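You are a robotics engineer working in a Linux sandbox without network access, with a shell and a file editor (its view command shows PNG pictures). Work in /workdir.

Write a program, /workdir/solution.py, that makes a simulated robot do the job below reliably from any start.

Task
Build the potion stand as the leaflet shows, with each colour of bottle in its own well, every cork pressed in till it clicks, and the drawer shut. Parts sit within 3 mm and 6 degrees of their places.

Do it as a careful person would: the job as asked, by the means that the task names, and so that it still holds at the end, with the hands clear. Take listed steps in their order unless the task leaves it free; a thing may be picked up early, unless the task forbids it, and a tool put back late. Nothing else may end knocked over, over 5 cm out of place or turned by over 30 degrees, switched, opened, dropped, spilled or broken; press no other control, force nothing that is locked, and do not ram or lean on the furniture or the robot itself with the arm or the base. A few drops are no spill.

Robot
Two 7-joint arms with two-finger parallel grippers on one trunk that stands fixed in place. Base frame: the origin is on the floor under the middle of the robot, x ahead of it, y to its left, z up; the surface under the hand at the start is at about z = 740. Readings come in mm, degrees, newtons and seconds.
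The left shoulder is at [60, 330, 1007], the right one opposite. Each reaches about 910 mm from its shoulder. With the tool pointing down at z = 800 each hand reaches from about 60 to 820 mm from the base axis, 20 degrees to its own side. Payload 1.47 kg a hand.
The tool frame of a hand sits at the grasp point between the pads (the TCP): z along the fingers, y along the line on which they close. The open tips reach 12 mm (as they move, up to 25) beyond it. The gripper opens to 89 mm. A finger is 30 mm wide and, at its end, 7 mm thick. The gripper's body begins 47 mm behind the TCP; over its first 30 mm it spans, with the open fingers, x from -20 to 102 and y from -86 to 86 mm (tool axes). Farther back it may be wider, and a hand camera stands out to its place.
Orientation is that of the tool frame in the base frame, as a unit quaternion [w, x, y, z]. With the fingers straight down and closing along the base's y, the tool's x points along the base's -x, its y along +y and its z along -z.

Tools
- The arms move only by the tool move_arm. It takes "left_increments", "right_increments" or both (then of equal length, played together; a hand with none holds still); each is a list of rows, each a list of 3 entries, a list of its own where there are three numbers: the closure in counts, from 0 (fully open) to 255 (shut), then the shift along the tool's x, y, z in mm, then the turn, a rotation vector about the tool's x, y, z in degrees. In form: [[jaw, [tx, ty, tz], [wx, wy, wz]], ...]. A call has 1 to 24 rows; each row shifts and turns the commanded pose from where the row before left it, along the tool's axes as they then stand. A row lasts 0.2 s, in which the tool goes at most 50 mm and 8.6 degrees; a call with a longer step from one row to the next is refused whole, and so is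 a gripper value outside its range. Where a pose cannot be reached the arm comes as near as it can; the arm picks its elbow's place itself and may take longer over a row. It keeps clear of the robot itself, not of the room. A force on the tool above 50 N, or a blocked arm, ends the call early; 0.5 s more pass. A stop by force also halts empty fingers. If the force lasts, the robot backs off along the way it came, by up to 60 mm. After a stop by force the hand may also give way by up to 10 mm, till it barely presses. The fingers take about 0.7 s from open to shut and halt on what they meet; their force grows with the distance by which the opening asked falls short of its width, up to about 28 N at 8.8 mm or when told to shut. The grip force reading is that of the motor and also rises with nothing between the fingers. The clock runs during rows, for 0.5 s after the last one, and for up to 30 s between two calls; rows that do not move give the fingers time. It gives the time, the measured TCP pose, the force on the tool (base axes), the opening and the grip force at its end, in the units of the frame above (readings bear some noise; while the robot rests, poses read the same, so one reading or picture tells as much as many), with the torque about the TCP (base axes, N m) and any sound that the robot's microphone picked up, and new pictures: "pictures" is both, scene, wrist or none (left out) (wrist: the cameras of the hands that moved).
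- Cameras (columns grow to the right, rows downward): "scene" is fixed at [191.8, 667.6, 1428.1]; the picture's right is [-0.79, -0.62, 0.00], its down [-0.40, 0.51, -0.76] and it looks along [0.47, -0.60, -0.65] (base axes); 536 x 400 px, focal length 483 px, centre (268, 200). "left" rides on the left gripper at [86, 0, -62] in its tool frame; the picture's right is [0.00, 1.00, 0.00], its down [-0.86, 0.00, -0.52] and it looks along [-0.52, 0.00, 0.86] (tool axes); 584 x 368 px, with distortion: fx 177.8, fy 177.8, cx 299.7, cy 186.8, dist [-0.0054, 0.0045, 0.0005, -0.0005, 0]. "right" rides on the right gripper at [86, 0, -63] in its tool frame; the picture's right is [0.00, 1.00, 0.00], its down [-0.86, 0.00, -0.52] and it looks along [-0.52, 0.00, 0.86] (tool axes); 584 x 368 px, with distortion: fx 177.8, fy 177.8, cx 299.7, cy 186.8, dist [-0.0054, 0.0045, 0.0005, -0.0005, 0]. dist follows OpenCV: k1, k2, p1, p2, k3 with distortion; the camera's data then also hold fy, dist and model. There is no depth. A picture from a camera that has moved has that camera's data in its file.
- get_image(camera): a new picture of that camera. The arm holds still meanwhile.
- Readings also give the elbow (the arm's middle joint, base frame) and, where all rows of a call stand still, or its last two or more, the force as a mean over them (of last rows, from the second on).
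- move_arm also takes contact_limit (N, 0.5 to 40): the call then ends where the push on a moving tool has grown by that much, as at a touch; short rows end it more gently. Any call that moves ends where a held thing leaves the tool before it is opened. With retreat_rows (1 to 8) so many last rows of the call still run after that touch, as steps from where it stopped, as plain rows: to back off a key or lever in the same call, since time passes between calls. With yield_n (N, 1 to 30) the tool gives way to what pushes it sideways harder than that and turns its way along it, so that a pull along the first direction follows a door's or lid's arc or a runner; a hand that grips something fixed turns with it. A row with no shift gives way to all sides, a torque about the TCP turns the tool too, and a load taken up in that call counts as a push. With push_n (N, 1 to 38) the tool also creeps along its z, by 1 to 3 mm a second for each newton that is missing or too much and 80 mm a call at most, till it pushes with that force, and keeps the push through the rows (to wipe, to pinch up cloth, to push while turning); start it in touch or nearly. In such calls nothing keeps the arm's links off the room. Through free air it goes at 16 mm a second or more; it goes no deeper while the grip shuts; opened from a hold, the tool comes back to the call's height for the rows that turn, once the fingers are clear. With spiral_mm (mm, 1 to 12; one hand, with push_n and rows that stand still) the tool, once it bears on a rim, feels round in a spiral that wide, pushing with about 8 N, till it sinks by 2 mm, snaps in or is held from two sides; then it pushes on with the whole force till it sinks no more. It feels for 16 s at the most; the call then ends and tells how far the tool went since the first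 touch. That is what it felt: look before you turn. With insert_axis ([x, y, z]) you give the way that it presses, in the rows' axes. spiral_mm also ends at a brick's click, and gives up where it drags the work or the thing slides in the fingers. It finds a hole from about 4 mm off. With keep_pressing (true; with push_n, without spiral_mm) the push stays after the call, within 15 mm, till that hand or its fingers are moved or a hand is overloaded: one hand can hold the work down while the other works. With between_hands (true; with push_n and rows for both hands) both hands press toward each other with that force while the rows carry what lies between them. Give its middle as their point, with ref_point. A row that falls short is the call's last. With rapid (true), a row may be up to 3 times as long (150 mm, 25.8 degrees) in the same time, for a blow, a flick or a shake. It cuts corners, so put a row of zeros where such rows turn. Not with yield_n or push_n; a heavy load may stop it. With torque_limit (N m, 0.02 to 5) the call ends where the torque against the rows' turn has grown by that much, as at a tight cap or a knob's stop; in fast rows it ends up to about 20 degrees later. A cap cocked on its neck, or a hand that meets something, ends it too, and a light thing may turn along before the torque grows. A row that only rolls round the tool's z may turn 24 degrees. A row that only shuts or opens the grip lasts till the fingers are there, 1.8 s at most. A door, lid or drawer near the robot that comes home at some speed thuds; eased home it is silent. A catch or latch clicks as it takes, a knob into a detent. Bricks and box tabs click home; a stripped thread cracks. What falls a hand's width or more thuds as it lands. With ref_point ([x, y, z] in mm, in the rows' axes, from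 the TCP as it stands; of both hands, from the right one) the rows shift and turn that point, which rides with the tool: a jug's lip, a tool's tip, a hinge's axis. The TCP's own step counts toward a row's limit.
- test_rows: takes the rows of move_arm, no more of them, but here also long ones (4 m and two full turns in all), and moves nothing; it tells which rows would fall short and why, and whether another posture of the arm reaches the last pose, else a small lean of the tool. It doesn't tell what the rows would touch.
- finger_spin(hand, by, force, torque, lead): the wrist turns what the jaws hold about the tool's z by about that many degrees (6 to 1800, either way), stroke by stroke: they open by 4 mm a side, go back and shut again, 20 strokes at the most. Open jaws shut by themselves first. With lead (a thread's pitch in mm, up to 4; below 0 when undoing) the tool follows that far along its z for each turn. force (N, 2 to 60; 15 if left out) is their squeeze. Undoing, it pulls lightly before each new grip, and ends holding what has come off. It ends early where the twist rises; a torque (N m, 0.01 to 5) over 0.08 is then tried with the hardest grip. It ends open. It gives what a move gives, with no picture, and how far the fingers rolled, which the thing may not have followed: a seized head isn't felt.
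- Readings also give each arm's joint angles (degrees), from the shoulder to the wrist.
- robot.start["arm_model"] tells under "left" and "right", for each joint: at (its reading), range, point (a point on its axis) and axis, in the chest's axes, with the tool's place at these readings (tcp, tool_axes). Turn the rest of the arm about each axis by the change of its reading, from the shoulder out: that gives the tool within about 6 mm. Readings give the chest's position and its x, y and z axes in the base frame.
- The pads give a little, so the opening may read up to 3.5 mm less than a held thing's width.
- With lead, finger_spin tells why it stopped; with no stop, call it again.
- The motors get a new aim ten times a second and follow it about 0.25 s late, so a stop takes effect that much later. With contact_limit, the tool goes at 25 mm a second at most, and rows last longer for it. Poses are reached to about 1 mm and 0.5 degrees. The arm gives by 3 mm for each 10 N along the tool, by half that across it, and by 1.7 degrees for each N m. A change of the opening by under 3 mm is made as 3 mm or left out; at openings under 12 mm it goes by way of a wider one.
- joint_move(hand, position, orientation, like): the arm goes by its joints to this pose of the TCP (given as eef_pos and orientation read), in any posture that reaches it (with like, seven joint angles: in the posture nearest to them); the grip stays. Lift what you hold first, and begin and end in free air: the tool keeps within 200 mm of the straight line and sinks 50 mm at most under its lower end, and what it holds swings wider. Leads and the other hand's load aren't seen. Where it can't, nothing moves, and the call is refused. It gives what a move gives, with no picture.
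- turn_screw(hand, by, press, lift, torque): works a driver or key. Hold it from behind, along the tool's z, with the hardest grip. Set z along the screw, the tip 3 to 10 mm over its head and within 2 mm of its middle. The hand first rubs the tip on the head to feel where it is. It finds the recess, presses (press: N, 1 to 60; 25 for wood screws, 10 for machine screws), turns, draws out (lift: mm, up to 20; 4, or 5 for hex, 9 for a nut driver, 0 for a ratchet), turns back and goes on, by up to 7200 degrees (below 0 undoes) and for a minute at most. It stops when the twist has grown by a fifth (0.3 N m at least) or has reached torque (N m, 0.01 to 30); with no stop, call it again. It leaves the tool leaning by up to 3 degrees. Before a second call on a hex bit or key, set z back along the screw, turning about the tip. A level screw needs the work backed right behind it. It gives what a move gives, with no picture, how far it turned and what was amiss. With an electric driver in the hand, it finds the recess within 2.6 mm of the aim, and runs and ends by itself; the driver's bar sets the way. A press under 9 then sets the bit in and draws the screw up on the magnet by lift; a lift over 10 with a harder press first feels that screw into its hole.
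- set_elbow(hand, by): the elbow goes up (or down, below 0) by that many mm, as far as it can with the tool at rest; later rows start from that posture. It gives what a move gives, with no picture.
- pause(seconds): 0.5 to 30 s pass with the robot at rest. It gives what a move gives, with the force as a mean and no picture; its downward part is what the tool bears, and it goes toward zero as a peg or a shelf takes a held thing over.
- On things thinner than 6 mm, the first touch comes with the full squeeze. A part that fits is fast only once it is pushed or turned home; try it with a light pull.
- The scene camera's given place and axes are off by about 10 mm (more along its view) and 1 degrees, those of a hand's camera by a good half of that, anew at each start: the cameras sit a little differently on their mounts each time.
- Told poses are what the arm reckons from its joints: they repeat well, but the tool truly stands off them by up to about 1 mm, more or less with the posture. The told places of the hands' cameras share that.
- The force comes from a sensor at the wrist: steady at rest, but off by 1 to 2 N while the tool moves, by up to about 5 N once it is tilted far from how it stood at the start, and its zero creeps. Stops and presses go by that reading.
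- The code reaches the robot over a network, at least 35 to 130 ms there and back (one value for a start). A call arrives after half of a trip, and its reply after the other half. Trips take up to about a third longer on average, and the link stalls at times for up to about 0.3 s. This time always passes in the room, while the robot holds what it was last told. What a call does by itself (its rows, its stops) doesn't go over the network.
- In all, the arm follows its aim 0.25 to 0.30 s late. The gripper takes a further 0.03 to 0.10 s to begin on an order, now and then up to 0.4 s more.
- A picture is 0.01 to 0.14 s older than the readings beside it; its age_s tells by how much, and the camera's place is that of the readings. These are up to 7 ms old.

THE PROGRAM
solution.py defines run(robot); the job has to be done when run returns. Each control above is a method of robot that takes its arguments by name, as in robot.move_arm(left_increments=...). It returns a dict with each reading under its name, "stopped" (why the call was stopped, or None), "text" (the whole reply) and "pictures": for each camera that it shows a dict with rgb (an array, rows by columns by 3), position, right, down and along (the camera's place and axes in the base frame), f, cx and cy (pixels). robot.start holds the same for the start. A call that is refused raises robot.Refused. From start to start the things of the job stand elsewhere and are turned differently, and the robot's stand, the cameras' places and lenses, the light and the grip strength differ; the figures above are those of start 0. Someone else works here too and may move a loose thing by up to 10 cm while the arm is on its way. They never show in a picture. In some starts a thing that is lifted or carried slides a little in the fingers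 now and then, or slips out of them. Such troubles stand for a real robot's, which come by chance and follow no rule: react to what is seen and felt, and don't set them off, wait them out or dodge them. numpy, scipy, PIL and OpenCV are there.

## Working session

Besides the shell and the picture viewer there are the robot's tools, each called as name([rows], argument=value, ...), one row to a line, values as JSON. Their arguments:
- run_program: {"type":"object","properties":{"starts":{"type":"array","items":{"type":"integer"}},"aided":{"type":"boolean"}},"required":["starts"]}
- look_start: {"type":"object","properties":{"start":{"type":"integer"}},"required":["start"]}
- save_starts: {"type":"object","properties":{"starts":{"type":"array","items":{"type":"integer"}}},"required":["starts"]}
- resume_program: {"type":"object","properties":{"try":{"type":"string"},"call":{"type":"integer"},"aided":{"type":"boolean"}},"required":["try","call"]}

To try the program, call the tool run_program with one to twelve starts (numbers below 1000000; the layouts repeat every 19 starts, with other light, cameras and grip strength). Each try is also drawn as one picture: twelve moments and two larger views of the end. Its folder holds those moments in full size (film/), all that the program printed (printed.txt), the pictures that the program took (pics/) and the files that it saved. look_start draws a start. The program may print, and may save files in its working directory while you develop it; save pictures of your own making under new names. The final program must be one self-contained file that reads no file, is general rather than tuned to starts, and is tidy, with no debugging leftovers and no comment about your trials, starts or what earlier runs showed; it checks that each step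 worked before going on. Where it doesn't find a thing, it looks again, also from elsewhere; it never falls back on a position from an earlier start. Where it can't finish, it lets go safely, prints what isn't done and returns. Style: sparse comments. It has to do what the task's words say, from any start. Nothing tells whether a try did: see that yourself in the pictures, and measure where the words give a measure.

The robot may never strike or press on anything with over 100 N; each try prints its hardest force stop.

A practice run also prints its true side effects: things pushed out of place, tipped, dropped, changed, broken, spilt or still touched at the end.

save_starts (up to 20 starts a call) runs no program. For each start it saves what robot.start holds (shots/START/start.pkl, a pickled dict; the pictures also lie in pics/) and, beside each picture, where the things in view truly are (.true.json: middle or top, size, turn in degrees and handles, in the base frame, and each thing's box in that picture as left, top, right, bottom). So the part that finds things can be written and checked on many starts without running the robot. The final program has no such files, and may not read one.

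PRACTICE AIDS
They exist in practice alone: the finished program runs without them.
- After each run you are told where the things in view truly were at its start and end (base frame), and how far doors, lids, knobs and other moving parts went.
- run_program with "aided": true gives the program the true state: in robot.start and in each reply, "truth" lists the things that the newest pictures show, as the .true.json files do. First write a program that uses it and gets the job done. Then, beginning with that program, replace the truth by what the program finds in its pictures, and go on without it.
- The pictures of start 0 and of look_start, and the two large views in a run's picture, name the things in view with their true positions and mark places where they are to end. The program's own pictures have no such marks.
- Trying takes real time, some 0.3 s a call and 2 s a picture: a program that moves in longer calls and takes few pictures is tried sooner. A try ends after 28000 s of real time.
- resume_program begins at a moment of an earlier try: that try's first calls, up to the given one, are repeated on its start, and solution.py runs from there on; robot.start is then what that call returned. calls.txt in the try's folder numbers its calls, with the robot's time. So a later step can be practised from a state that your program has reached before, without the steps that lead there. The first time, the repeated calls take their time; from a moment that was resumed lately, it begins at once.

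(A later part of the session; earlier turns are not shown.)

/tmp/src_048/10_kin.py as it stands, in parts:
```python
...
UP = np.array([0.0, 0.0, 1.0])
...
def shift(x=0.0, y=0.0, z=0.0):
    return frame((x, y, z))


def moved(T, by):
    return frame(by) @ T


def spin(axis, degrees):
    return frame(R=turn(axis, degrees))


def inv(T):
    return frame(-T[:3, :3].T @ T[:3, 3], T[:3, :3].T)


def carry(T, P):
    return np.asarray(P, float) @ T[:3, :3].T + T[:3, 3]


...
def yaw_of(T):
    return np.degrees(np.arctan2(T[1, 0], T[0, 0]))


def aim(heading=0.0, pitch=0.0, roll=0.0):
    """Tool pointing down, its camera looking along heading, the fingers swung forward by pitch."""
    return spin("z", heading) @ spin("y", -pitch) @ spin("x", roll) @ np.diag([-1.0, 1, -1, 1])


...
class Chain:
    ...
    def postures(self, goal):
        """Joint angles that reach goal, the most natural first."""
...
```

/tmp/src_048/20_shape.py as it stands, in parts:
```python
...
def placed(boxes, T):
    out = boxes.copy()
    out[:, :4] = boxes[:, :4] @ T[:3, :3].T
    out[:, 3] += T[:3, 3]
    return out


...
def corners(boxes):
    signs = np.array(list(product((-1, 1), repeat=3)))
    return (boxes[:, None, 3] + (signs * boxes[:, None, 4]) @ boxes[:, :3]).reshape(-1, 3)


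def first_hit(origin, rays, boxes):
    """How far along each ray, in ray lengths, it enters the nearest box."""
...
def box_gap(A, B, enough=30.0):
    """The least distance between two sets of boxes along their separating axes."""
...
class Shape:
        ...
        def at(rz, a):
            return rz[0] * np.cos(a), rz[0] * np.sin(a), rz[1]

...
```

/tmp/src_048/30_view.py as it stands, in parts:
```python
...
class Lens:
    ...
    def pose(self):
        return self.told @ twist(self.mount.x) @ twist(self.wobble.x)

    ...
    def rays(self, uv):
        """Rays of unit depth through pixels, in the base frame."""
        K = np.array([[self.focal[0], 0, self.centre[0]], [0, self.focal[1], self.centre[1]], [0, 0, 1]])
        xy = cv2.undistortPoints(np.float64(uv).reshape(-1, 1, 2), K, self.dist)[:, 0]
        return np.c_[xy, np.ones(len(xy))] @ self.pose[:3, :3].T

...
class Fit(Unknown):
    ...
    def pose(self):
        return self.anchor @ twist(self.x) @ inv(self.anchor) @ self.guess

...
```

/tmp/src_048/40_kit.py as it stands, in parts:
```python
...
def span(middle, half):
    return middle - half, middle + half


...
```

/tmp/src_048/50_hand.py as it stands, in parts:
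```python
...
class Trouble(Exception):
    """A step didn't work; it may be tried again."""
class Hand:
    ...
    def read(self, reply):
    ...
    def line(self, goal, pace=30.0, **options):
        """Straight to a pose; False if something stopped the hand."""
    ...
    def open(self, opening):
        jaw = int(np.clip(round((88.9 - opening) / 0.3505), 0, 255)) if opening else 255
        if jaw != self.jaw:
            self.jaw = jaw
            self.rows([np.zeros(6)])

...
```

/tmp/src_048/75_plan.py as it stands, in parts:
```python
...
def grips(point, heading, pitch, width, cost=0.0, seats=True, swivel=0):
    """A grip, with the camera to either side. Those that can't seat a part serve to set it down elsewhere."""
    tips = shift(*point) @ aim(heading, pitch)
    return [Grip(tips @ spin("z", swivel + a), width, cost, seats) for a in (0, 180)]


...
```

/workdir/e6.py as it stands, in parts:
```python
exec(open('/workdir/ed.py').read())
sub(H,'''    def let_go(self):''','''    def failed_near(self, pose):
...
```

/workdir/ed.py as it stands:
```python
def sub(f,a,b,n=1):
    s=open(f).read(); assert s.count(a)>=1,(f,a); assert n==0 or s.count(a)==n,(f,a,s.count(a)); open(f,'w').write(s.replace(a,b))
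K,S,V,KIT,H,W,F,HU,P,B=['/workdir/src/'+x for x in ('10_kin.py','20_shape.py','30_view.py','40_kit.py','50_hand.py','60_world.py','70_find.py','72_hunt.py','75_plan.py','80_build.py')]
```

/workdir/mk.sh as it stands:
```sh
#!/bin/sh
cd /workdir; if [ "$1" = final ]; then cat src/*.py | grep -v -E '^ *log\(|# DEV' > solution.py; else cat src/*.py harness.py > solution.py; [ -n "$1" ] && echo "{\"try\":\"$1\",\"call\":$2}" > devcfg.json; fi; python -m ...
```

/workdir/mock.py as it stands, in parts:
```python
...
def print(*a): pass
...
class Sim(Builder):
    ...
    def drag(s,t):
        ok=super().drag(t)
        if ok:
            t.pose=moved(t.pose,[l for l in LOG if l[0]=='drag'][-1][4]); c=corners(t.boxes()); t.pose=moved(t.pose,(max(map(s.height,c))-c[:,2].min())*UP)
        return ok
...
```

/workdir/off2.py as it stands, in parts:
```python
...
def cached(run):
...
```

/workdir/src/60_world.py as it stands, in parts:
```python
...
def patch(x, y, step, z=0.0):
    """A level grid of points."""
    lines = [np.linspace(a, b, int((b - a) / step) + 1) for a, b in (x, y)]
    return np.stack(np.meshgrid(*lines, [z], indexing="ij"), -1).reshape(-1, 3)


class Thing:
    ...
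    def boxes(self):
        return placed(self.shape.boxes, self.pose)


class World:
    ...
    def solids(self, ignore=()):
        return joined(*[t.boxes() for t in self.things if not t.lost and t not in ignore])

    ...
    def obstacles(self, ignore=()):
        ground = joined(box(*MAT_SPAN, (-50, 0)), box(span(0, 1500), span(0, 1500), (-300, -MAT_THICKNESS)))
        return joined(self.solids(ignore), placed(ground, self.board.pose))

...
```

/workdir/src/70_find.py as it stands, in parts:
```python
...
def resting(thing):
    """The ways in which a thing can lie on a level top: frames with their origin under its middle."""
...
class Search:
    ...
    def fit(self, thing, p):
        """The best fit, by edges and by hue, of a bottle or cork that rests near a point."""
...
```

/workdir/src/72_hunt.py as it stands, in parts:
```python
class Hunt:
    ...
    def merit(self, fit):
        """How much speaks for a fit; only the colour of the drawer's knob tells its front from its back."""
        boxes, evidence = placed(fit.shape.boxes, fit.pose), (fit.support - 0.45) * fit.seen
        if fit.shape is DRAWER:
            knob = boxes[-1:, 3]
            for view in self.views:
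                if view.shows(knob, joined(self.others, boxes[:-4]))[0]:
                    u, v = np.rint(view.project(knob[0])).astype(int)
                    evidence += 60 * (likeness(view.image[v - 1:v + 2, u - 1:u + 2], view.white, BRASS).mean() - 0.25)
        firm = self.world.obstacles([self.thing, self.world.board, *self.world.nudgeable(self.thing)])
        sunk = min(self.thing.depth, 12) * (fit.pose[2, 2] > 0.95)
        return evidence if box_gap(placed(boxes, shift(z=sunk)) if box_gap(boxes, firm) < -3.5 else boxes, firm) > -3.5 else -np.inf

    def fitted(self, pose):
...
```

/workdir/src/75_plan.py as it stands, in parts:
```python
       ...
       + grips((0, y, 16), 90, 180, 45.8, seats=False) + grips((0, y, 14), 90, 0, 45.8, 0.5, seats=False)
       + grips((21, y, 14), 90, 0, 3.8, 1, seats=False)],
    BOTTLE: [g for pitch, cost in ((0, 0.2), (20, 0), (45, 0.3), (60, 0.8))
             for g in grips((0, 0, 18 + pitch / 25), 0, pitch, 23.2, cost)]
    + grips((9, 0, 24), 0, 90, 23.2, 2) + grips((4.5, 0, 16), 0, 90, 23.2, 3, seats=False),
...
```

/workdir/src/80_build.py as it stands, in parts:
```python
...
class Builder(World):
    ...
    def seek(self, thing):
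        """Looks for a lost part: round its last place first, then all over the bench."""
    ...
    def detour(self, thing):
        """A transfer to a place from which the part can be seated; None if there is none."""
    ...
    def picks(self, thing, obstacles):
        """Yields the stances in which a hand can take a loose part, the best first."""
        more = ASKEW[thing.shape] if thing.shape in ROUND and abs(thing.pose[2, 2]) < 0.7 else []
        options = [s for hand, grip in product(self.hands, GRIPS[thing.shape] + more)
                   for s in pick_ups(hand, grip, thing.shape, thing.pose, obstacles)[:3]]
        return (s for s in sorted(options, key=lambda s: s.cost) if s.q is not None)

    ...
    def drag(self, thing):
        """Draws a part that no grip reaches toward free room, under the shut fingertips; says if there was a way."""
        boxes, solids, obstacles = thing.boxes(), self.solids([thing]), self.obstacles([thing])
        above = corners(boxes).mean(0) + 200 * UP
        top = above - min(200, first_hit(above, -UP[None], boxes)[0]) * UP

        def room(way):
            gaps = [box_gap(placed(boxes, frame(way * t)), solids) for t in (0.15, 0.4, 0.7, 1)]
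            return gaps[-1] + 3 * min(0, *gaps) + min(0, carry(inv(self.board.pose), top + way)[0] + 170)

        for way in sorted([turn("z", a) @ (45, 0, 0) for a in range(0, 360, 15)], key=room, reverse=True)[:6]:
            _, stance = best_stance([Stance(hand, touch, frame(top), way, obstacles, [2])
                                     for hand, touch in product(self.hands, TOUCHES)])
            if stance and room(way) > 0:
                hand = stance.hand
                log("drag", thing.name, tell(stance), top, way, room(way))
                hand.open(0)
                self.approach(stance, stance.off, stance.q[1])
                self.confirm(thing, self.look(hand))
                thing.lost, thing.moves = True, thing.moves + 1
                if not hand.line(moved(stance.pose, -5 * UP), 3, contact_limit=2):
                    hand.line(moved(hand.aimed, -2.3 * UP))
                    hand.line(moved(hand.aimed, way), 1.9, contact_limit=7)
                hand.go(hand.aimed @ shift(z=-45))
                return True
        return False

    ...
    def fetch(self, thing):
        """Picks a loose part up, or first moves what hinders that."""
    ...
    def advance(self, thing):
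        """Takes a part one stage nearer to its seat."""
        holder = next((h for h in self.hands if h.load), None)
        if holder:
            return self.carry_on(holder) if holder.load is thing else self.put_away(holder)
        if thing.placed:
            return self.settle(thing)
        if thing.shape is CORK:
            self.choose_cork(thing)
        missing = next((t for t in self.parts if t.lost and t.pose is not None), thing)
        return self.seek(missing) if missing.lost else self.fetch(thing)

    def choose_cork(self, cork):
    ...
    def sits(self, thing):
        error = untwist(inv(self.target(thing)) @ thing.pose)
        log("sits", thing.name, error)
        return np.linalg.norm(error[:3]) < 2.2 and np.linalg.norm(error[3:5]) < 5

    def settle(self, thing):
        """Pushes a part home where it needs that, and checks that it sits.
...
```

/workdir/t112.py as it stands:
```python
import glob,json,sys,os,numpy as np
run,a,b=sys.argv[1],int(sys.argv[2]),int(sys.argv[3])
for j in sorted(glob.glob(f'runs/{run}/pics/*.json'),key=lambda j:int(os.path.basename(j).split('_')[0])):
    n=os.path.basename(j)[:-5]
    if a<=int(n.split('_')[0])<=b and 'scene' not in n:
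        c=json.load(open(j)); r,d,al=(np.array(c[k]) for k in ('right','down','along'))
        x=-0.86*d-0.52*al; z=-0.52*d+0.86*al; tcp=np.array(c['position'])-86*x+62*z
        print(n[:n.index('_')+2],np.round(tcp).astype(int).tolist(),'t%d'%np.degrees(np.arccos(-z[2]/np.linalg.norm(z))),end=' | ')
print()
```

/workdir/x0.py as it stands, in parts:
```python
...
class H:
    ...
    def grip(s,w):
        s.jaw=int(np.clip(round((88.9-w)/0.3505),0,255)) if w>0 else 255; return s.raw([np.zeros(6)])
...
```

```bash
cd /workdir; cat src/70_find.py; ls runs | tail -12
```

```text
# ---------------------------------------------------------------- finding things

FIXED = [1e-3] * 6
BRASS = (0.25, -1.0)
ON_END, OVER, FLAT = spin("y", 90), spin("x", 180), spin("x", 90)
RESTS = {BOTTLE: [np.eye(4), ON_END], CORK: [ON_END, OVER], DRAWER: [np.eye(4), OVER, ON_END],
         SIDE: [FLAT, inv(FLAT)], SIGN: [ON_END, inv(ON_END)],
         LOWER_SHELF: [np.eye(4), OVER, ON_END, inv(ON_END)], UPPER_SHELF: [np.eye(4), OVER, ON_END, inv(ON_END)]}


def sweep(views, shape, seeds, half, step, others=joined(), most=200):
    """Slides each seed pose over a level grid; the best pose of each with its score, best first."""
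    line = np.arange(-half, half + 0.1, step)
    grid = np.array([(x, y, 0) for x in line for y in line])
    found = []
    for seed in seeds:
        score, total = 0.0, 4.0
        for view in views:
            P, _, normal, _, weight = view.outline(shape, seed, others, most)
            if len(P):
                score, total = score + view.match(P + grid[:, None], normal, weight), total + weight.sum()
        if total > 4:
            found.append((np.max(score) / total, moved(seed, grid[np.argmax(score)])))
    return sorted(found, key=lambda f: -f[0])


def finger_fit(hand, picture):
    view = View(picture, hand.mount, joined(), (0.05, 0.03))
    return Fit(finger_edges(hand.opening), hand.pose, FIXED, views=[view])


def align_camera(hand, fingers):
    """Finds where the camera really sits from the outlines of its own fingers; says how well these agree."""
    views, grid = [f.views[0] for f in fingers], np.array(list(product(np.arange(-21, 22, 3.0), repeat=3)))
    hand.mount.x, score, tries = np.zeros(6), 0.0, []
    for f, view in zip(fingers, views):
        P, _, normal, _, weight = view.outline(f.shape, f.pose)
        score = score + view.match(P - (grid @ view.told[:3, :3].T)[:, None], normal, weight)
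    for start in grid[np.argsort(-score)[:6]]:
        hand.mount.x = np.r_[start, 0, 0, 0]
        Problem(views, fingers, mounts=True).solve((4, 3, 2, 1.5))
        tries.append((np.mean([f.support for f in fingers]), hand.mount.x))
    support, hand.mount.x = max(tries, key=lambda t: t[0])
    return support


def find_board(views):
    seeds = [shift(x, y, TABLE_HEIGHT + MAT_THICKNESS) @ spin("z", a)
             for x, y, a in product(range(330, 800, 80), range(-240, 250, 80), range(-12, 13, 3))]
    fits = []
    for _, seed in sweep(views, BOARD, seeds, 40, 8, most=300)[:6]:
        fit = Fit(BOARD, seed, [8, 8, 4, 0.2, 0.2, 2])
        fit.scatter(views)
        for view in views:
            view.wobble = Unknown([1, 1, 1, 0.6, 0.6, 0.6])
        Problem(views, [fit]).solve((5, 4, 3, 2, 1.5))
        fits.append(fit)
    return max(fits, key=lambda f: f.support, default=None)


def likeness(rgb, white, tint):
    """From 0 to 1, how well colours agree with a tint: (red, blue) against green, as logarithms over the mat's."""
    light = np.log((np.maximum(rgb, 0) + 6) / (white + 6))
    chroma, size = light[..., ::2] - light[..., 1:2], np.linalg.norm(tint)
    along = chroma @ unit(tint)
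    aside = chroma @ (unit(tint)[::-1] * (1, -1))
    return np.clip(2.5 * along / size - 0.75, 0, 1) * np.exp(-(aside / (0.06 + 0.15 * np.abs(along))) ** 2)


def colouring(views, thing, pose, others):
    """From 0 to 1, how much of what the views would show of a thing in this pose has its colour."""
    P, likes = carry(pose, thing.shape.filling), []
    for view in views:
        u, v = np.rint(view.project(P[view.shows(P, others)])).astype(int).T
        likes.extend(likeness(view.image[v, u], view.white, thing.tint))
    return sum(likes) / (len(likes) + 12)


def resting(thing):
    """The ways in which a thing can lie on a level top: frames with their origin under its middle."""
    poses = []
    for R in RESTS[thing.shape]:
        P = corners(placed(thing.shape.boxes, R))
        middle = (P.min(0) + P.max(0)) / 2
        poses.append(shift(-middle[0], -middle[1], -P[:, 2].min()) @ R)
    return poses


class Hues:
    """The hues that some views show where a shape rests, apart from those of known things."""

    DISC = np.array([c for c in product(np.linspace(-1, 1, 35), repeat=2) if np.hypot(*c) <= 1])

    def __init__(self, views, shape, p, others):
        self.shape, self.samples, size = shape, [], np.ptp(corners(shape.boxes), axis=0).max()
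        for view in views:
            eye = view.pose[:3, 3]
            P = p + 0.3 * size * UP + (6 + size) * self.DISC @ np.linalg.svd([p - eye])[2][1:]
            P = P[view.shows(P) & (first_hit(eye, P - eye, others) > 2)]
            if len(P) > 60:
                rgb = cv2.remap(view.image, np.float32([view.project(P)]), None, cv2.INTER_LINEAR)[0]
                hue = np.log((rgb[:, ::2] + 6) / (rgb[:, 1:2] + 6))
                self.samples.append((eye, P - eye, (hue - hue.mean(0)) / np.sqrt(hue.var(0).sum() + 1e-5)))

    def contrast(self, pose):
        """From 0 to 1, how much of their spread the shape's outline explains in this pose."""
        total = 0.0
        for eye, rays, hue in self.samples:
            inside = first_hit(eye, rays, placed(self.shape.boxes, pose)) < 2
            total += ((inside @ hue / len(hue)) ** 2).sum() / (inside.var() + 1e-3)
        return total / max(len(self.samples), 1)


class Search:
    """Finds loose things in a set of views: first by colour, seen from above, then by their edges."""

    STEP = 2.5

    def __init__(self, world, views, centre, half):
        self.world, self.views, self.fits = world, views, {}
        n = int(half / self.STEP)
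        self.grid = patch(span(centre[0], n * self.STEP), span(centre[1], n * self.STEP), self.STEP - 1e-6)
        self.grid = self.grid.reshape(2 * n + 1, -1, 3)

    @cached_property
    def maps(self):
        """Each view laid onto a plane just over the mat, with the weight that its cells have."""
        P = self.grid.reshape(-1, 3) + (self.world.board.pose[2, 3] + 4.5) * UP
        out = []
        for view in self.views:
            weight = np.clip((460 - np.linalg.norm(P - view.pose[:3, 3], axis=1)) / 250, 0, 1) ** 2
            near = np.nonzero(weight)[0]
            weight[near] *= view.shows(P[near], grown(self.world.solids(), 1.5))
            uv = np.float32(view.project(P)).reshape(*self.grid.shape[:2], 2)
            top = cv2.remap(view.image, uv, None, cv2.INTER_LINEAR, borderMode=cv2.BORDER_REPLICATE)
            out.append((top, np.float32(weight).reshape(top.shape[:2]), view.white))
        return out

    def spots(self, thing):
        """The likeliest places of a thing on the bench, by its colour."""
        size = np.sort(np.ptp(corners(thing.shape.boxes), axis=0))[1] / self.STEP
        heat = total = 0.0
        for top, weight, white in self.maps:
            like = likeness(top, white, thing.tint)
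            if thing.shape is CORK:
                plain = cv2.medianBlur(np.uint8(np.clip(top, 0, 255)), 15)
                odd = np.linalg.norm(np.log((top + 6) / (plain + 6.0)), axis=2)
                like = like * np.clip(odd / 0.4 - 0.15, 0, 1)
            heat = heat + np.sqrt(cv2.GaussianBlur(np.float32(like * (weight > 0)), (0, 0), size / 3)) * weight
            total = total + weight
        heat = np.float32(heat / (total + 0.1))
        if thing.shape is CORK:
            heat -= 0.7 * np.maximum(*[cv2.morphologyEx(heat, cv2.MORPH_OPEN, np.ones(k)) for k in ((1, 19), (19, 1))])
        peaks = np.argwhere((heat == cv2.dilate(heat, np.ones((int(size) | 1,) * 2))) & (heat > 0.2))
        spots = [(heat[i, j], self.grid[i, j] + self.world.height(self.grid[i, j]) * UP) for i, j in peaks]
        others = self.world.solids([thing, *self.world.nudgeable(thing)])
        free = [s for s in spots if point_gaps(s[1][None] + 4.5 * UP, others).min() > 1]
        return sorted(free, key=lambda s: -s[0])[:12]

    def nearest(self, p, others):
        views = [v for v in self.views if v.shows(p[None] + 10 * UP, others, 8)[0]]
        return sorted(views, key=lambda v: np.linalg.norm(v.pose[:3, 3] - p))

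    def fit(self, thing, p):
        """The best fit, by edges and by hue, of a bottle or cork that rests near a point."""
        others = grown(self.world.solids([thing]), 1)
        views, size = self.nearest(p, others)[:4], np.ptp(corners(thing.shape.boxes), axis=0).max()
        levels = {self.world.height(p + turn("z", a) @ (10, 0, 0)) for a in range(0, 360, 90)}
        seeds = [shift(*p[:2], z) @ spin("z", a) @ rest for z, rest in product(levels, resting(thing))
                 for a in range(0, 360, 360 if abs(rest[2, 2]) > 0.9 else 20)]
        hues = Hues(views, thing.shape, p, others)

        def merit(edges, pose):
            P = corners(placed(thing.shape.boxes, pose))
            return edges + hues.contrast(pose) - 0.004 * (P[:, 2].min() - self.world.height(P.mean(0))) ** 2

        seeds = sweep(views, thing.shape, seeds, 11 + size / 7, 1.5 + size / 80, others)
        fits = [Fit(thing.shape, seed, [3, 3, 0.5 * len(views), 4, 4, 10], views=views)
                for _, seed in sorted(seeds, key=lambda s: -merit(3 * s[0], s[1]))[:6]]
        for fit in fits:
            Problem(views, [fit], others, steady=True).solve()
        return max(fits, key=lambda f: merit(f.support, f.pose), default=None)

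    def rival(self, thing, fit):
        """A fit of a bottle or cork on the bench that is turned otherwise than this one and clearly better; or None."""
        P, others = corners(fit.boxes()), grown(self.world.solids([thing]), 1)
        p = np.r_[P.mean(0)[:2], self.world.height(P.mean(0))]
        new = self.fit(thing, p) if P[:, 2].min() < p[2] + 3 else None
        if new and new.pose[:3, 2] @ fit.pose[:3, 2] < 0.9 and box_gap(new.boxes(), others) > -4:
            hues = Hues(self.views, thing.shape, p, others)
            if new.support + hues.contrast(new.pose) > fit.support + hues.contrast(fit.pose) + 0.1:
                return new
        return None

    def on_bench(self, thing, least=0.48):
        """The best fit of a bottle or cork that rests on the bench; places that have misled before count for less."""
        best, most, others = None, 0.1, self.world.solids([thing, *self.world.nudgeable(thing)])
        for heat, p in self.spots(thing):
            if heat > most:
                key = thing.shape, *p
                if key not in self.fits:
                    self.fits[key] = self.fit(thing, p)
                fit = self.fits[key]
                if fit and fit.support > least and fit.seen > 30 and box_gap(fit.boxes(), others) > -3.1:
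                    merit = heat * fit.support * 0.75 ** self.world.doubts(fit.pose)
                    if merit > most:
                        best, most = fit, merit
        return best

    def faintly(self, thing):
        """Like on_bench, for a poor picture or little contrast; a close view has the last word."""
        return self.on_bench(thing, 0.36) if thing.shape in ROUND else None

    def anywhere(self, thing):
        places = [] if thing.pose is None else [thing.pose[:3, 3] * (1, 1, 0) + self.world.board.pose[2, 3] * UP]
        for _, p in self.spots(thing):
            if len(places) < 4 and all(np.linalg.norm(p - other) > 90 for other in places):
                places.append(p)
        for p in places:
            views = self.nearest(p, joined())[:5]
            fit = Hunt(self.world, views, thing).run(p, 120) if len(views) > 1 else None
            if fit:
                return fit
        return None

    def find(self, thing, way=None):
        """Gives a thing its pose if it is there; says whether it was."""
        fit = (way or (Search.on_bench if thing.shape in ROUND else Search.anywhere))(self, thing)
        if fit:
            twins = [fit.pose, fit.pose @ spin("z", 180)][:1 + (thing.shape in (*SHELVES, SIGN))]
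            thing.pose, thing.lost = min(twins, key=lambda T: thing.pose is None or gap(T, thing.pose)[1]), False
            for cork in self.world.nudgeable(thing):
                cork.lost = box_gap(cork.boxes(), thing.boxes()) < -2.5
            log("found", thing.name, fit.pose[:3, 3], fit.pose[:3, 2], fit.support)
        return fit is not None
047_start122
047_start123
047_start124
049_start119
049_start125
049_start126
049_start127
049_start128
049_start129
049_start130
049_start131
x88
```

```bash
cd /workdir; ls runs/049_start128 runs/049_start128/film; cat runs/049_start128/printed.txt | head -40; cat d.py | head -60; cat t117.py
```

```text
runs/049_start128:
calls.txt
film
film.png
pics
printed.txt
solution.py

runs/049_start128/film:
00_0s.png
01_50s.png
02_94s.png
03_203s.png
04_314s.png
05_482s.png
06_709s.png
07_894s.png
08_1107s.png
09_1448s.png
10_1783s.png
11_2134s.png
the fingers missed the drawer
Not in place: drawer
"""All dev helpers in one namespace: exec(open('d.py').read())"""
exec(open('/workdir/dev.py').read())
exec(compile(open('/workdir/harness.py').read(),'harness.py','exec'))
import io,contextlib,os
def stock(path,fresh=False):
    path='/workdir/runs/'+path; c=path+'/stock.pkl'; b=Builder(Tape(None,path))
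    if fresh or not os.path.exists(c):
        b.calibrate(); V=b.take_stock()
        pickle.dump(([(t.pose,t.lost) for t in b.things],[(h.mount.x,h.white) for h in b.hands]),open(c,'wb'))
    P,H=pickle.load(open(c,'rb'))[-2:]
    for t,p in zip(b.things,P): t.pose,t.lost=p
    for h,p in zip(b.hands,H): h.mount.x,h.white=getattr(p[0],'x',p[0]),p[1]
    return b
def replay(path,upto=None,quiet=True):
    """Replays a run up to a call; returns the Builder and the views taken."""
    seen=[]; keep=[]
    o1,o2=World.look,Builder.__init__
    def look(s,h): v=o1(s,h); seen.append(v); v.n=s.robot.n; return v
    def init(s,r): keep.append(s); o2(s,r)
    World.look,Builder.__init__=look,init
    try:
        with contextlib.redirect_stdout(io.StringIO() if quiet else sys.stdout): _run(Tape(None,'/workdir/runs/'+path,upto))
    except (EndOfLog,Trouble) as e: print(e)
    World.look,Builder.__init__=o1,o2
    return keep[0],seen
_logs={}
def getlog(path):
    if path not in _logs: _logs[path]=_load('/workdir/runs/'+path)
    return _logs[path]
def states(path):
    out=[]
    with open(f'/workdir/runs/{path}/states.pkl','rb') as f:
        while True:
            try: out.append(pickle.load(f))
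            except Exception: return out
def at(path,n,when='post',kind=None):
    """Builder, thing and views at the last measure/look up to call n."""
    S=[s for s in states(path) if s['n']<=n and kind in (None,s['kind'])][-1]; L=getlog(path); n=S['n']
    class R: start=_unpack(L[0]); Refused=_Refused
    b=Builder(R); by={t.name:t for t in b.things}
    for t,(nm,p,l,pl) in zip(b.things,S[when]): t.pose,t.lost,t.placed,t.done=p,l,pl,pl
    for h,(p,q,o,m,ld,w),wh in zip(b.hands,S['hands'],S['white']):
        h.pose,h.aimed,h.q,h.opening,h.mount.x,h.width,h.white=p,p,q,o,m,w,wh
        if ld: h.load,h.grip=by[ld],inv(p)@by[ld].pose
    V=[]
    for k,w in zip((n-1,n),S['wob']) if S['kind']=='measure' else [(n,np.zeros(6))]:
        h=getattr(b,L[k][1]['camera'])
        v=View(_unpack(L[k][2])['pictures'][h.side],h.mount,joined(h.own_blockers(h.pose),grown(b.other(h).solid(),1))); v.white=h.white
        if when=='post': v.wobble.x=w
        V.append(v)
    return b,by.get(S['thing']),V
exec(open('d.py').read()); exec(open('off2.py').read()); run='049_start131'
b,V=cached(run); s=b.sides[0]; s.pose=b.target(s)@shift(z=35); s.lost=True
for names in ('173','182','185','189'),('173','182','185','189','197','206','209','213','217','224','236'):
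    s.pose=b.target(s)@shift(z=35); s.lost=True
    vs=[pview(b,run,n,0) for n in names]; t=time.time()
    print(Search(b,vs,s.pose[:3,3],140).find(s),time.time()-t); b.sits(s)
```

```bash
cd /workdir; tail -30 runs/049_start128/calls.txt; ls runs/049_start128/pics | grep png | tail -30
```

```text
1355 2093.1 s move_arm
1356 2093.2 s get_image
1357 2093.2 s get_image
1358 2096.2 s move_arm
1359 2098.4 s move_arm
1360 2100.5 s move_arm
1361 2100.6 s get_image
1362 2100.7 s get_image
1363 2103.4 s move_arm
1364 2105.0 s move_arm
1365 2106.3 s move_arm
1366 2109.0 s joint_move
1367 2110.7 s joint_move
1368 2111.8 s pause
1369 2113.5 s joint_move
1370 2115.1 s joint_move
1371 2116.1 s move_arm
1372 2118.8 s move_arm
1373 2119.6 s move_arm
1374 2120.4 s move_arm
1375 2121.2 s move_arm
1376 2122.0 s move_arm
1377 2122.8 s move_arm
1378 2125.0 s move_arm
1379 2125.8 s move_arm
1380 2126.8 s move_arm
1381 2128.0 s move_arm
1382 2130.6 s joint_move
1383 2133.0 s joint_move
1384 2134.1 s pause
826_right.png
834_right.png
841_right.png
844_right.png
852_right.png
855_right.png
864_right.png
871_right.png
878_right.png
886_right.png
890_right.png
899_right.png
902_right.png
910_right.png
917_right.png
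920_right.png
928_right.png
931_right.png
934_right.png
941_right.png
947_left.png
964_left.png
965_right.png
968_left.png
969_right.png
973_left.png
974_right.png
977_left.png
978_right.png
986_left.png
```

View /workdir/runs/049_start128/film/11_2134s.png

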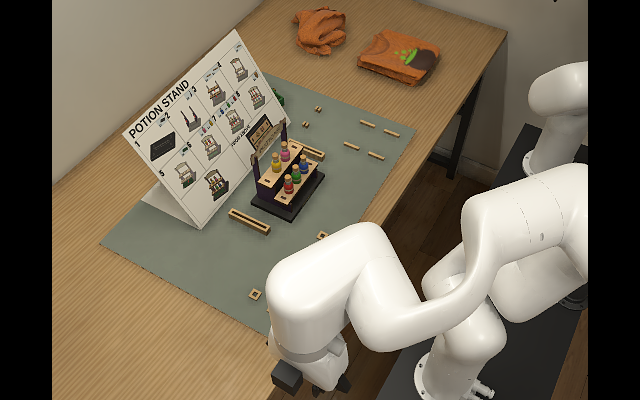

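```bash
cd /workdir; cat > t118.py <<'E'
exec(open('d.py').read()); exec(open('off2.py').read()); run='049_start128'
b,V=cached(run)
print(b.board.pose[:3,3],yaw_of(b.board.pose), b.drawer.pose[:3,3], yaw_of(b.drawer.pose))
for t in [*b.sides,*b.shelves,b.sign]:
    t.pose=b.base.pose@t.seat; t.placed=t.done=True
for h in b.hands:
    x,y,z=h.chain.points[0]; h.pose=h.aimed=shift(x+170,y*1.7,z+80)@aim(0); h.q=h.chain.postures(h.pose)[0]
print(carry(inv(b.board.pose),(846,-169,746)))
E
OMP_NUM_THREADS=1 python t118.py; python t112.py 049_start128 560 700 2>/dev/null | head -30
```

```text
 [601.01  87.11 745.9 ] 1.77 [ 775.59 -170.3   746.35] 76.3
 [ 236.94 -263.58    0.11]
565_r [696, -162, 896] t8 | 568_r [696, -273, 896] t7 | 572_r [819, -185, 832] t25 | 580_r [697, -161, 896] t7 | 583_r [697, -161, 897] t7 | 591_r [698, -272, 961] t8 | 598_r [697, -271, 897] t7 | 602_r [821, -185, 829] t24 | 610_r [698, -161, 896] t8 | 613_r [698, -161, 896] t7 | 621_r [698, -272, 961] t8 | 628_r [698, -271, 896] t7 | 632_r [819, -186, 831] t24 | 640_r [697, -162, 896] t8 | 643_r [697, -161, 896] t8 | 651_r [697, -272, 962] t7 | 658_r [697, -272, 896] t7 | 662_r [821, -185, 829] t25 | 670_r [697, -161, 896] t7 | 673_r [698, -161, 896] t7 | 681_r [698, -272, 962] t7 | 688_r [697, -271, 896] t7 | 692_r [821, -186, 830] t25 | 700_r [697, -161, 896] t7 | 
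```

```bash
cd /workdir; cat > /tmp/e.py <<'E'
exec(open('/workdir/ed.py').read())
sub(HU,'''        sunk = min(self.thing.depth, 12) * (fit.pose[2, 2] > 0.95)
        return evidence if box_gap(placed(boxes, shift(z=sunk)) if box_gap(boxes, firm) < -3.5 else boxes, firm) > -3.5 else -np.inf
''','''        in_slots = min(self.thing.depth, 12) * (fit.pose[2, 2] > 0.95)
        return evidence if max(box_gap(placed(boxes, shift(z=k)), firm) for k in (0, in_slots)) > -3.5 else -np.inf
''')
sub(B,'''        return self.seek(missing) if missing.lost else self.fetch(thing)
''','''        if missing.lost:
            return self.seek(missing)
        thing.placed = self.sits(thing)
        return self.settle(thing) if thing.placed else self.fetch(thing)
''')
sub(B,'''        above = corners(boxes).mean(0) + 200 * UP
        top = above - min(200, first_hit(above, -UP[None], boxes)[0]) * UP
''','''        above, rays = corners(boxes).mean(0) + 1000 * UP, patch(span(0, 24), span(0, 24), 2, -1000)
        hits = first_hit(above, rays, boxes)
        k = np.argmin(np.linalg.norm(rays, axis=1) + (hits > 1))
        top = above + min(1, hits[k]) * rays[k]
''')
sub(B,'''                thing.lost, thing.moves = True, thing.moves + 1
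                if not hand.line(moved(stance.pose, -5 * UP)''','''                thing.lost, thing.moves = True, thing.moves + 1
                hand.failures.append(stance.pose)
                if not hand.line(moved(stance.pose, -5 * UP)''')
sub(P,'''       + grips((21, y, 14), 90, 0, 3.8, 1, seats=False)],
''','''       + grips((21, y, 14), 90, 0, 3.8, 1, seats=False)]
    + [g for y, k in product((-56.3, 56.3), (-1, 0, 1)) for g in grips((4 * k, y, 22), 0, 25 * k, 3.8, 3, seats=False)],
''')
E
python /tmp/e.py; ./mk.sh; grep -n "def aim" -A6 src/*.py; grep -n "def first_hit" -A14 src/*.py
cat >> t118.py <<'E'
d=b.drawer
for p,yaw in ((846,-169),75),((846,-169),90),((830,-160),90),((846,-150),95),((800,-170),30),((860,-200),10):
    d.pose=shift(*p,746.2)@spin('z',yaw); d.lost=False
    t=time.time(); ps=list(islice(b.picks(d,b.obstacles([d])),5)); det=b.detour(d)
    print(p,yaw,round(box_gap(d.boxes(),b.solids([d])),1),len(ps),[ (s.hand.side,np.round(s.grip.pose[:3,3]).tolist(),round(s.cost,1)) for s in ps[:2]],det and det.cost,round(time.time()-t,1))
E
OMP_NUM_THREADS=1 python t118.py
```

```text
src/10_kin.py:74:def aim(heading=0.0, pitch=0.0, roll=0.0):
src/10_kin.py-75-    """Tool pointing down, its camera looking along heading, the fingers swung forward by pitch."""
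src/10_kin.py-76-    return spin("z", heading) @ spin("y", -pitch) @ spin("x", roll) @ np.diag([-1.0, 1, -1, 1])
src/10_kin.py-77-
src/10_kin.py-78-
src/10_kin.py-79-# ---------------------------------------------------------------- arm kinematics
src/10_kin.py-80-
src/20_shape.py:37:def first_hit(origin, rays, boxes):
src/20_shape.py-38-    """How far along each ray, in ray lengths, it enters the nearest box."""
src/20_shape.py-39-    if not len(boxes):
src/20_shape.py-40-        return np.full(len(rays), np.inf)
src/20_shape.py-41-    if len(rays) > 2000:
src/20_shape.py-42-        return np.concatenate([first_hit(origin, rays[i:i + 2000], boxes) for i in range(0, len(rays), 2000)])
src/20_shape.py-43-    o = np.einsum("mij,mj->im", boxes[:, :3], origin - boxes[:, 3])
src/20_shape.py-44-    near, far = 0.0, np.inf
src/20_shape.py-45-    for k in range(3):
src/20_shape.py-46-        d = 1 / (rays @ boxes[:, k].T + 1e-12)
src/20_shape.py-47-        middle, half = -o[k] * d, boxes[:, 4, k] * np.abs(d)
src/20_shape.py-48-        near, far = np.maximum(near, middle - half), np.minimum(far, middle + half)
src/20_shape.py-49-    return np.where(near < far, near, np.inf).min(1)
src/20_shape.py-50-
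src/20_shape.py-51-
 [601.01  87.11 745.9 ] 1.77 [ 775.59 -170.3   746.35] 76.3
 [ 236.94 -263.58    0.11]
 (846, -169) 75 14.7 1 [('right', [-6.0, 56.0, 44.0], 2.7)] 5.36 0.2
 (846, -169) 90 28.8 2 [('right', [-21.0, 31.0, 38.0], 3.2), ('right', [-21.0, 31.0, 38.0], 3.2)] 6.2 0.3
 (830, -160) 90 19.3 4 [('right', [-6.0, 56.0, 44.0], 2.8), ('right', [-6.0, 56.0, 44.0], 3.4)] 5.41 0.6
 (846, -150) 95 8.3 0 [] None 0.1
 (800, -170) 30 -3.7 2 [('right', [-6.0, -56.0, 44.0], 2.5), ('right', [-6.0, -56.0, 44.0], 2.5)] 4.95 0.4
 (860, -200) 10 24.0 2 [('right', [-6.0, -56.0, 44.0], 2.7), ('right', [-6.0, -56.0, 44.0], 2.7)] 4.99 0.4
```

```bash
cd /workdir; cat >> t118.py <<'E'
def stop(stance,pose,q): raise Trouble('would approach '+str(np.round(stance.at[:3,3]))+str(np.round(stance.way))+stance.hand.side)
b.approach=stop
for h in b.hands: h.open=lambda o:None
for p,yaw in ((846,-150),95),((846,-169),75):
    d.pose=shift(*p,746.2)@spin('z',yaw)
    try: print(b.drag(d))
    except Trouble as e: print(e)
c=b.corks[0]; c.lost=False; c.pose=shift(700,87,746)@resting(c)[0]
try: print(b.drag(c))
except Trouble as e: print(e)
E
OMP_NUM_THREADS=1 python t118.py | tail -3; (OMP_NUM_THREADS=1 timeout 500 python mock.py 0 2 1 | tail -8) & OMP_NUM_THREADS=1 timeout 400 python t117.py | tail -4; wait
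```

```text
drag drawer r tilt25 az0 cam0.0 room8.0 +2 [ 838.3 -186.9  778.2] [-39.  -22.5   0. ] 30.0
 would approach [ 838. -187.  778.][-39. -23.   0.]right
 False
hunt [587.6 113.8 761. ] [ 0. -0.  1.] 0.7 691.56 173.39
found left side [587.6 113.8 761. ] [ 0. -0.  1.] 0.7
 True 11.54
sits left side [-0.7  0.1  1.2  0.   0.2  0.1]
0 L0 34s calls 355 short 0 ev 60 {} NOT DONE ['drawer', 'yellow bottle'] ['drawer@[-187.  -96.] z[0. 0. 1.]', 'drawer@[-177.  -82.] z[0. 0. 1.]', 'drawer@[-165.  -85.] z[0. 0. 1.]', 'drawer@[-186. -127.] z[0. 0. 1.]', 'drawer@[-119. -138.] z[0. 0. 1.]', 'drawer@[-131.  -43.] z[0. 0. 1.]', 'drawer@[-190. -128.] z[0. 0. 1.]', 'drawer@[-130.  -81.] z[0. 0. 1.]', 'drawer@[-164.  -96.] z[0. 0. 1.]', 'drawer@[-188. -176.] z[0. 0. 1.]', 'yellow bottle@[-243.  317.] z[-0.6 -0.8  0. ]', 'yellow bottle@[-235.  295.] z[-0.4  0.9  0. ]', 'yellow bottle@[-195.  312.] z[ 1.  -0.1  0. ]', 'yellow bottle@[-172.  312.] z[-0.4 -0.9  0. ]', 'yellow bottle@[-196.  279.] z[-0.8  0.6  0. ]', 'yellow bottle@[-240.  328.] z[-0.6 -0.8  0. ]', 'yellow bottle@[-232.  427.] z[1.  0.1 0. ]', 'yellow bottle@[-207.  464.] z[-0.1 -1.   0. ]', 'yellow bottle@[-220.  469.] z[0.2 1.  0. ]', 'yellow bottle@[-171.  419.] z[ 0.1 -1.   0. ]', 'pink bottle@[-238.  238.] z[0. 0. 1.]', 'pink bottle@[-248.  307.] z[0. 0. 1.]', 'pink bottle@[-157.  347.] z[0. 0. 1.]', 'pink bottle@[-136.  379.] z[0. 0. 1.]', 'pink bottle@[-99. 329.] z[0. 0. 1.]', 'pink bottle@[-44. 280.] z[0. 0. 1.]', 'pink bottle@[-120.  307.] z[0. 0. 1.]', 'pink bottle@[-32. 280.] z[0. 0. 1.]', 'pink bottle@[ 27. 290.] z[0. 0. 1.]', 'pink bottle@[ 41. 301.] z[0. 0. 1.]', 'green bottle@[ 67. 207.] z[0. 0. 1.]', 'green bottle@[  6. 252.] z[0. 0. 1.]', 'green bottle@[ 10. 299.] z[0. 0. 1.]', 'green bottle@[ 31. 392.]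 z[0. 0. 1.]', 'green bottle@[ 87. 379.] z[0. 0. 1.]', 'green bottle@[ 39. 394.] z[0. 0. 1.]', 'green bottle@[108. 328.] z[0. 0. 1.]', 'green bottle@[101. 350.] z[0. 0. 1.]', 'green bottle@[195. 316.] z[0. 0. 1.]', 'green bottle@[164. 359.] z[0. 0. 1.]', 'red bottle@[-107.  267.] z[0. 0. 1.]', 'red bottle@[-10. 280.] z[0. 0. 1.]', 'red bottle@[-77. 233.] z[0. 0. 1.]', 'red bottle@[-52. 266.] z[0. 0. 1.]', 'red bottle@[-26. 307.] z[0. 0. 1.]', 'red bottle@[-33. 314.] z[0. 0. 1.]', 'red bottle@[-45. 286.] z[0. 0. 1.]', 'red bottle@[-23. 267.] z[0. 0. 1.]', 'red bottle@[-64. 347.] z[0. 0. 1.]', 'red bottle@[-82. 422.] z[0. 0. 1.]', 'blue bottle@[-37. 309.] z[0. 0. 1.]', 'blue bottle@[ 33. 244.] z[0. 0. 1.]', 'blue bottle@[ 32. 333.] z[0. 0. 1.]', 'blue bottle@[-36. 404.] z[0. 0. 1.]', 'blue bottle@[-123.  382.] z[0. 0. 1.]', 'blue bottle@[-172.  323.] z[0. 0. 1.]', 'blue bottle@[-190.  286.] z[0. 0. 1.]', 'blue bottle@[-161.  209.] z[0. 0. 1.]', 'blue bottle@[-233.  143.] z[0. 0. 1.]', 'blue bottle@[-181.  182.] z[0. 0. 1.]']  
1 L1 62s calls 457 short 0 ev 64 {'hand over': 2} NOT DONE ['drawer', 'yellow bottle'] ['three-well she@[-107.  -52.] z[-1.  -0.2  0. ]', 'three-well she@[-94. -12.] z[-1. -0.  0.]', 'two-well shelf@[ -92. -185.] z[-0.1 -1.   0. ]', 'two-well shelf@[-109. -133.] z[-1.   0.2  0. ]', 'drawer@[   7. -220.] z[0. 0. 1.]', 'drawer@[   9. -263.] z[0. 0. 1.]', 'drawer@[  -6. -208.] z[0. 0. 1.]', 'drawer@[  -5. -255.] z[0. 0. 1.]', 'drawer@[  26. -271.] z[0. 0. 1.]', 'drawer@[  21. -322.] z[0. 0. 1.]', 'drawer@[  37. -289.] z[0. 0. 1.]', 'drawer@[ 137. -317.] z[0. 0. 1.]', 'drawer@[  93. -338.] z[0. 0. 1.]', 'drawer@[ 166. -298.] z[0. 0. 1.]', 'yellow bottle@[ 50. 354.] z[0. 0. 1.]', 'yellow bottle@[ 66. 417.] z[0. 0. 1.]', 'yellow bottle@[ 60. 431.] z[0. 0.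 1.]', 'yellow bottle@[144. 482.] z[0. 0. 1.]', 'yellow bottle@[187. 526.] z[0. 0. 1.]', 'yellow bottle@[163. 541.] z[0. 0. 1.]', 'yellow bottle@[189. 563.] z[0. 0. 1.]', 'yellow bottle@[134. 507.] z[0. 0. 1.]', 'yellow bottle@[152. 413.] z[0. 0. 1.]', 'yellow bottle@[161. 426.] z[0. 0. 1.]', 'pink bottle@[-245.   89.] z[0. 0. 1.]', 'pink bottle@[-243.  152.] z[0. 0. 1.]', 'pink bottle@[-233.  188.] z[0. 0. 1.]', 'pink bottle@[-248.  206.] z[0. 0. 1.]', 'pink bottle@[-222.  217.] z[0. 0. 1.]', 'pink bottle@[-186.  139.] z[0. 0. 1.]', 'pink bottle@[-166.  101.] z[0. 0. 1.]', 'pink bottle@[-161.  171.] z[0. 0. 1.]', 'pink bottle@[-174.  266.] z[0. 0. 1.]', 'pink bottle@[-140.  327.] z[0. 0. 1.]', 'green bottle@[-52. 184.] z[0. 0. 1.]', 'green bottle@[-13. 103.] z[0. 0. 1.]', 'green bottle@[ 25. 158.] z[0. 0. 1.]', 'green bottle@[-33. 215.] z[0. 0. 1.]', 'green bottle@[-97. 200.] z[0. 0. 1.]', 'green bottle@[-13. 167.] z[0. 0. 1.]', 'green bottle@[-75. 178.] z[0. 0. 1.]', 'green bottle@[-17. 216.] z[0. 0. 1.]', 'green bottle@[ 46. 209.] z[0. 0. 1.]', 'green bottle@[ -5. 222.] z[0. 0. 1.]', 'red bottle@[154. 287.] z[0. 0. 1.]', 'red bottle@[167. 342.] z[0. 0. 1.]', 'red bottle@[112. 423.] z[0. 0. 1.]', 'red bottle@[197. 416.] z[0. 0. 1.]', 'red bottle@[167. 357.] z[0. 0. 1.]', 'red bottle@[112. 405.] z[0. 0. 1.]', 'red bottle@[ 53. 440.] z[0. 0. 1.]', 'red bottle@[-35. 407.] z[0. 0. 1.]', 'red bottle@[-63. 431.] z[0. 0. 1.]', 'red bottle@[ -3. 491.] z[0. 0. 1.]', 'blue bottle@[-139.  407.] z[0. 0. 1.]', 'blue bottle@[-160.  463.] z[0. 0. 1.]', 'blue bottle@[-120.  462.] z[0. 0. 1.]', 'blue bottle@[-140.  559.] z[0. 0. 1.]', 'blue bottle@[-55. 536.] z[0. 0. 1.]', 'blue bottle@[-39. 487.] z[0. 0. 1.]', 'blue bottle@[ 31. 422.] z[0. 0. 1.]', 'blue bottle@[-13. 449.] z[0. 0. 1.]',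 'blue bottle@[-11. 435.] z[0. 0. 1.]', 'blue bottle@[-70. 425.] z[0. 0. 1.]']  
```

```bash
cd /workdir; cat >> t118.py <<'E'
for p in (690,87),(680,30),(670,170),(520,0):
    c.pose=shift(*p,746)@resting(c)[0]
    try: print(p,b.drag(c))
    except Trouble as e: print(p,e)
E
OMP_NUM_THREADS=1 python t118.py | tail -7; (OMP_NUM_THREADS=1 timeout 500 python mock.py 0 3 0.15 | cut -c1-200) & OMP_NUM_THREADS=1 timeout 500 python mock.py 3 6 0.15 | cut -c1-200; wait; ./mk.sh final; awk 'length>120' solution.py; python unused.py; cp solution.py /tmp/final_050.py; cp -r src /tmp/src_050; wc -l solution.py
```

```text
 False
 (690, 87) False
drag cork of the yellow bottle r tilt60 az80 cam0.9 room3.9 +2 [679.1  30.  760. ] [ 11.6 -43.5   0. ] 15.49
 (680, 30) would approach [679.  30. 760.][ 12. -43.   0.]right
 (670, 170) False
drag cork of the yellow bottle l tilt0 az0 cam0.0 room8.0 +2 [519.1  -0.  760. ] [-22.5  39.    0. ] 30.0
 (520, 0) would approach [519.  -0. 760.][-22.  39.   0.]left
0 L0 71s calls 1128 short 0 ev 0 {} NOT DONE ['cork of the yellow bottle', 'cork of the pink bottle'] [] ['cannot unpack non-iterable bool object'] 
1 L1 116s calls 1120 short 0 ev 2 {'set down': 1} NOT DONE ['cork of the yellow bottle', 'cork of the pink bottle'] ['cork of the ye@[-48. 199.] z[ 0.3 -0.9  0. ]', 'cork of the pi@[-119.  279.] z[ 0.
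2 L2 106s calls 1190 short 0 ev 0 {'set down': 1} NOT DONE ['cork of the yellow bottle', 'cork of the pink bottle'] [] ['cannot unpack non-iterable bool object'] 
3 L3 115s calls 1164 short 0 ev 4 {'set down': 2} NOT DONE ['cork of the yellow bottle', 'cork of the pink bottle'] ['pink bottle@[  9. 183.] z[0. 0. 1.]', 'cork of the pi@[ 81. 305.] z[ 0. -0. -1.]',
4 L4 108s calls 1172 short 0 ev 4 {'set down': 2, 'hand over': 1} NOT DONE ['cork of the yellow bottle', 'cork of the pink bottle'] ['two-well shelf@[ -95. -253.] z[-0.3 -0.9  0. ]', 'blue bottle@[-31
5 L5 113s calls 1157 short 0 ev 4 {'set down': 2, 'hand over': 1} NOT DONE ['cork of the yellow bottle', 'cork of the pink bottle'] ['two-well shelf@[-103. -206.] z[ 0.8 -0.6  0. ]', 'drawer@[  -5. -1
undefined set()
2353 solution.py
```

```bash
cd /workdir; grep -n "shove" mock.py
```

```text
87:    def shove(s,*a): super().shove(*a); return True
```

```bash
cd /workdir; sed -i 's/super().shove(\*a); return True/super().shove(*a); return True, False/' mock.py; ./mk.sh; (OMP_NUM_THREADS=1 timeout 500 python mock.py 0 2 0.15 | cut -c1-200) & OMP_NUM_THREADS=1 timeout 500 python mock.py 3 5 0.15 | cut -c1-200; wait; ./mk.sh final; cmp solution.py /tmp/final_050.py
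```

```text
0 L0 20s calls 398 short 0 ev 0 {} ok  
1 L1 42s calls 440 short 0 ev 2 {'set down': 1} ok  
3 L3 39s calls 461 short 0 ev 4 {'set down': 2} ok  
4 L4 38s calls 486 short 0 ev 4 {'set down': 2, 'hand over': 1} ok  
```

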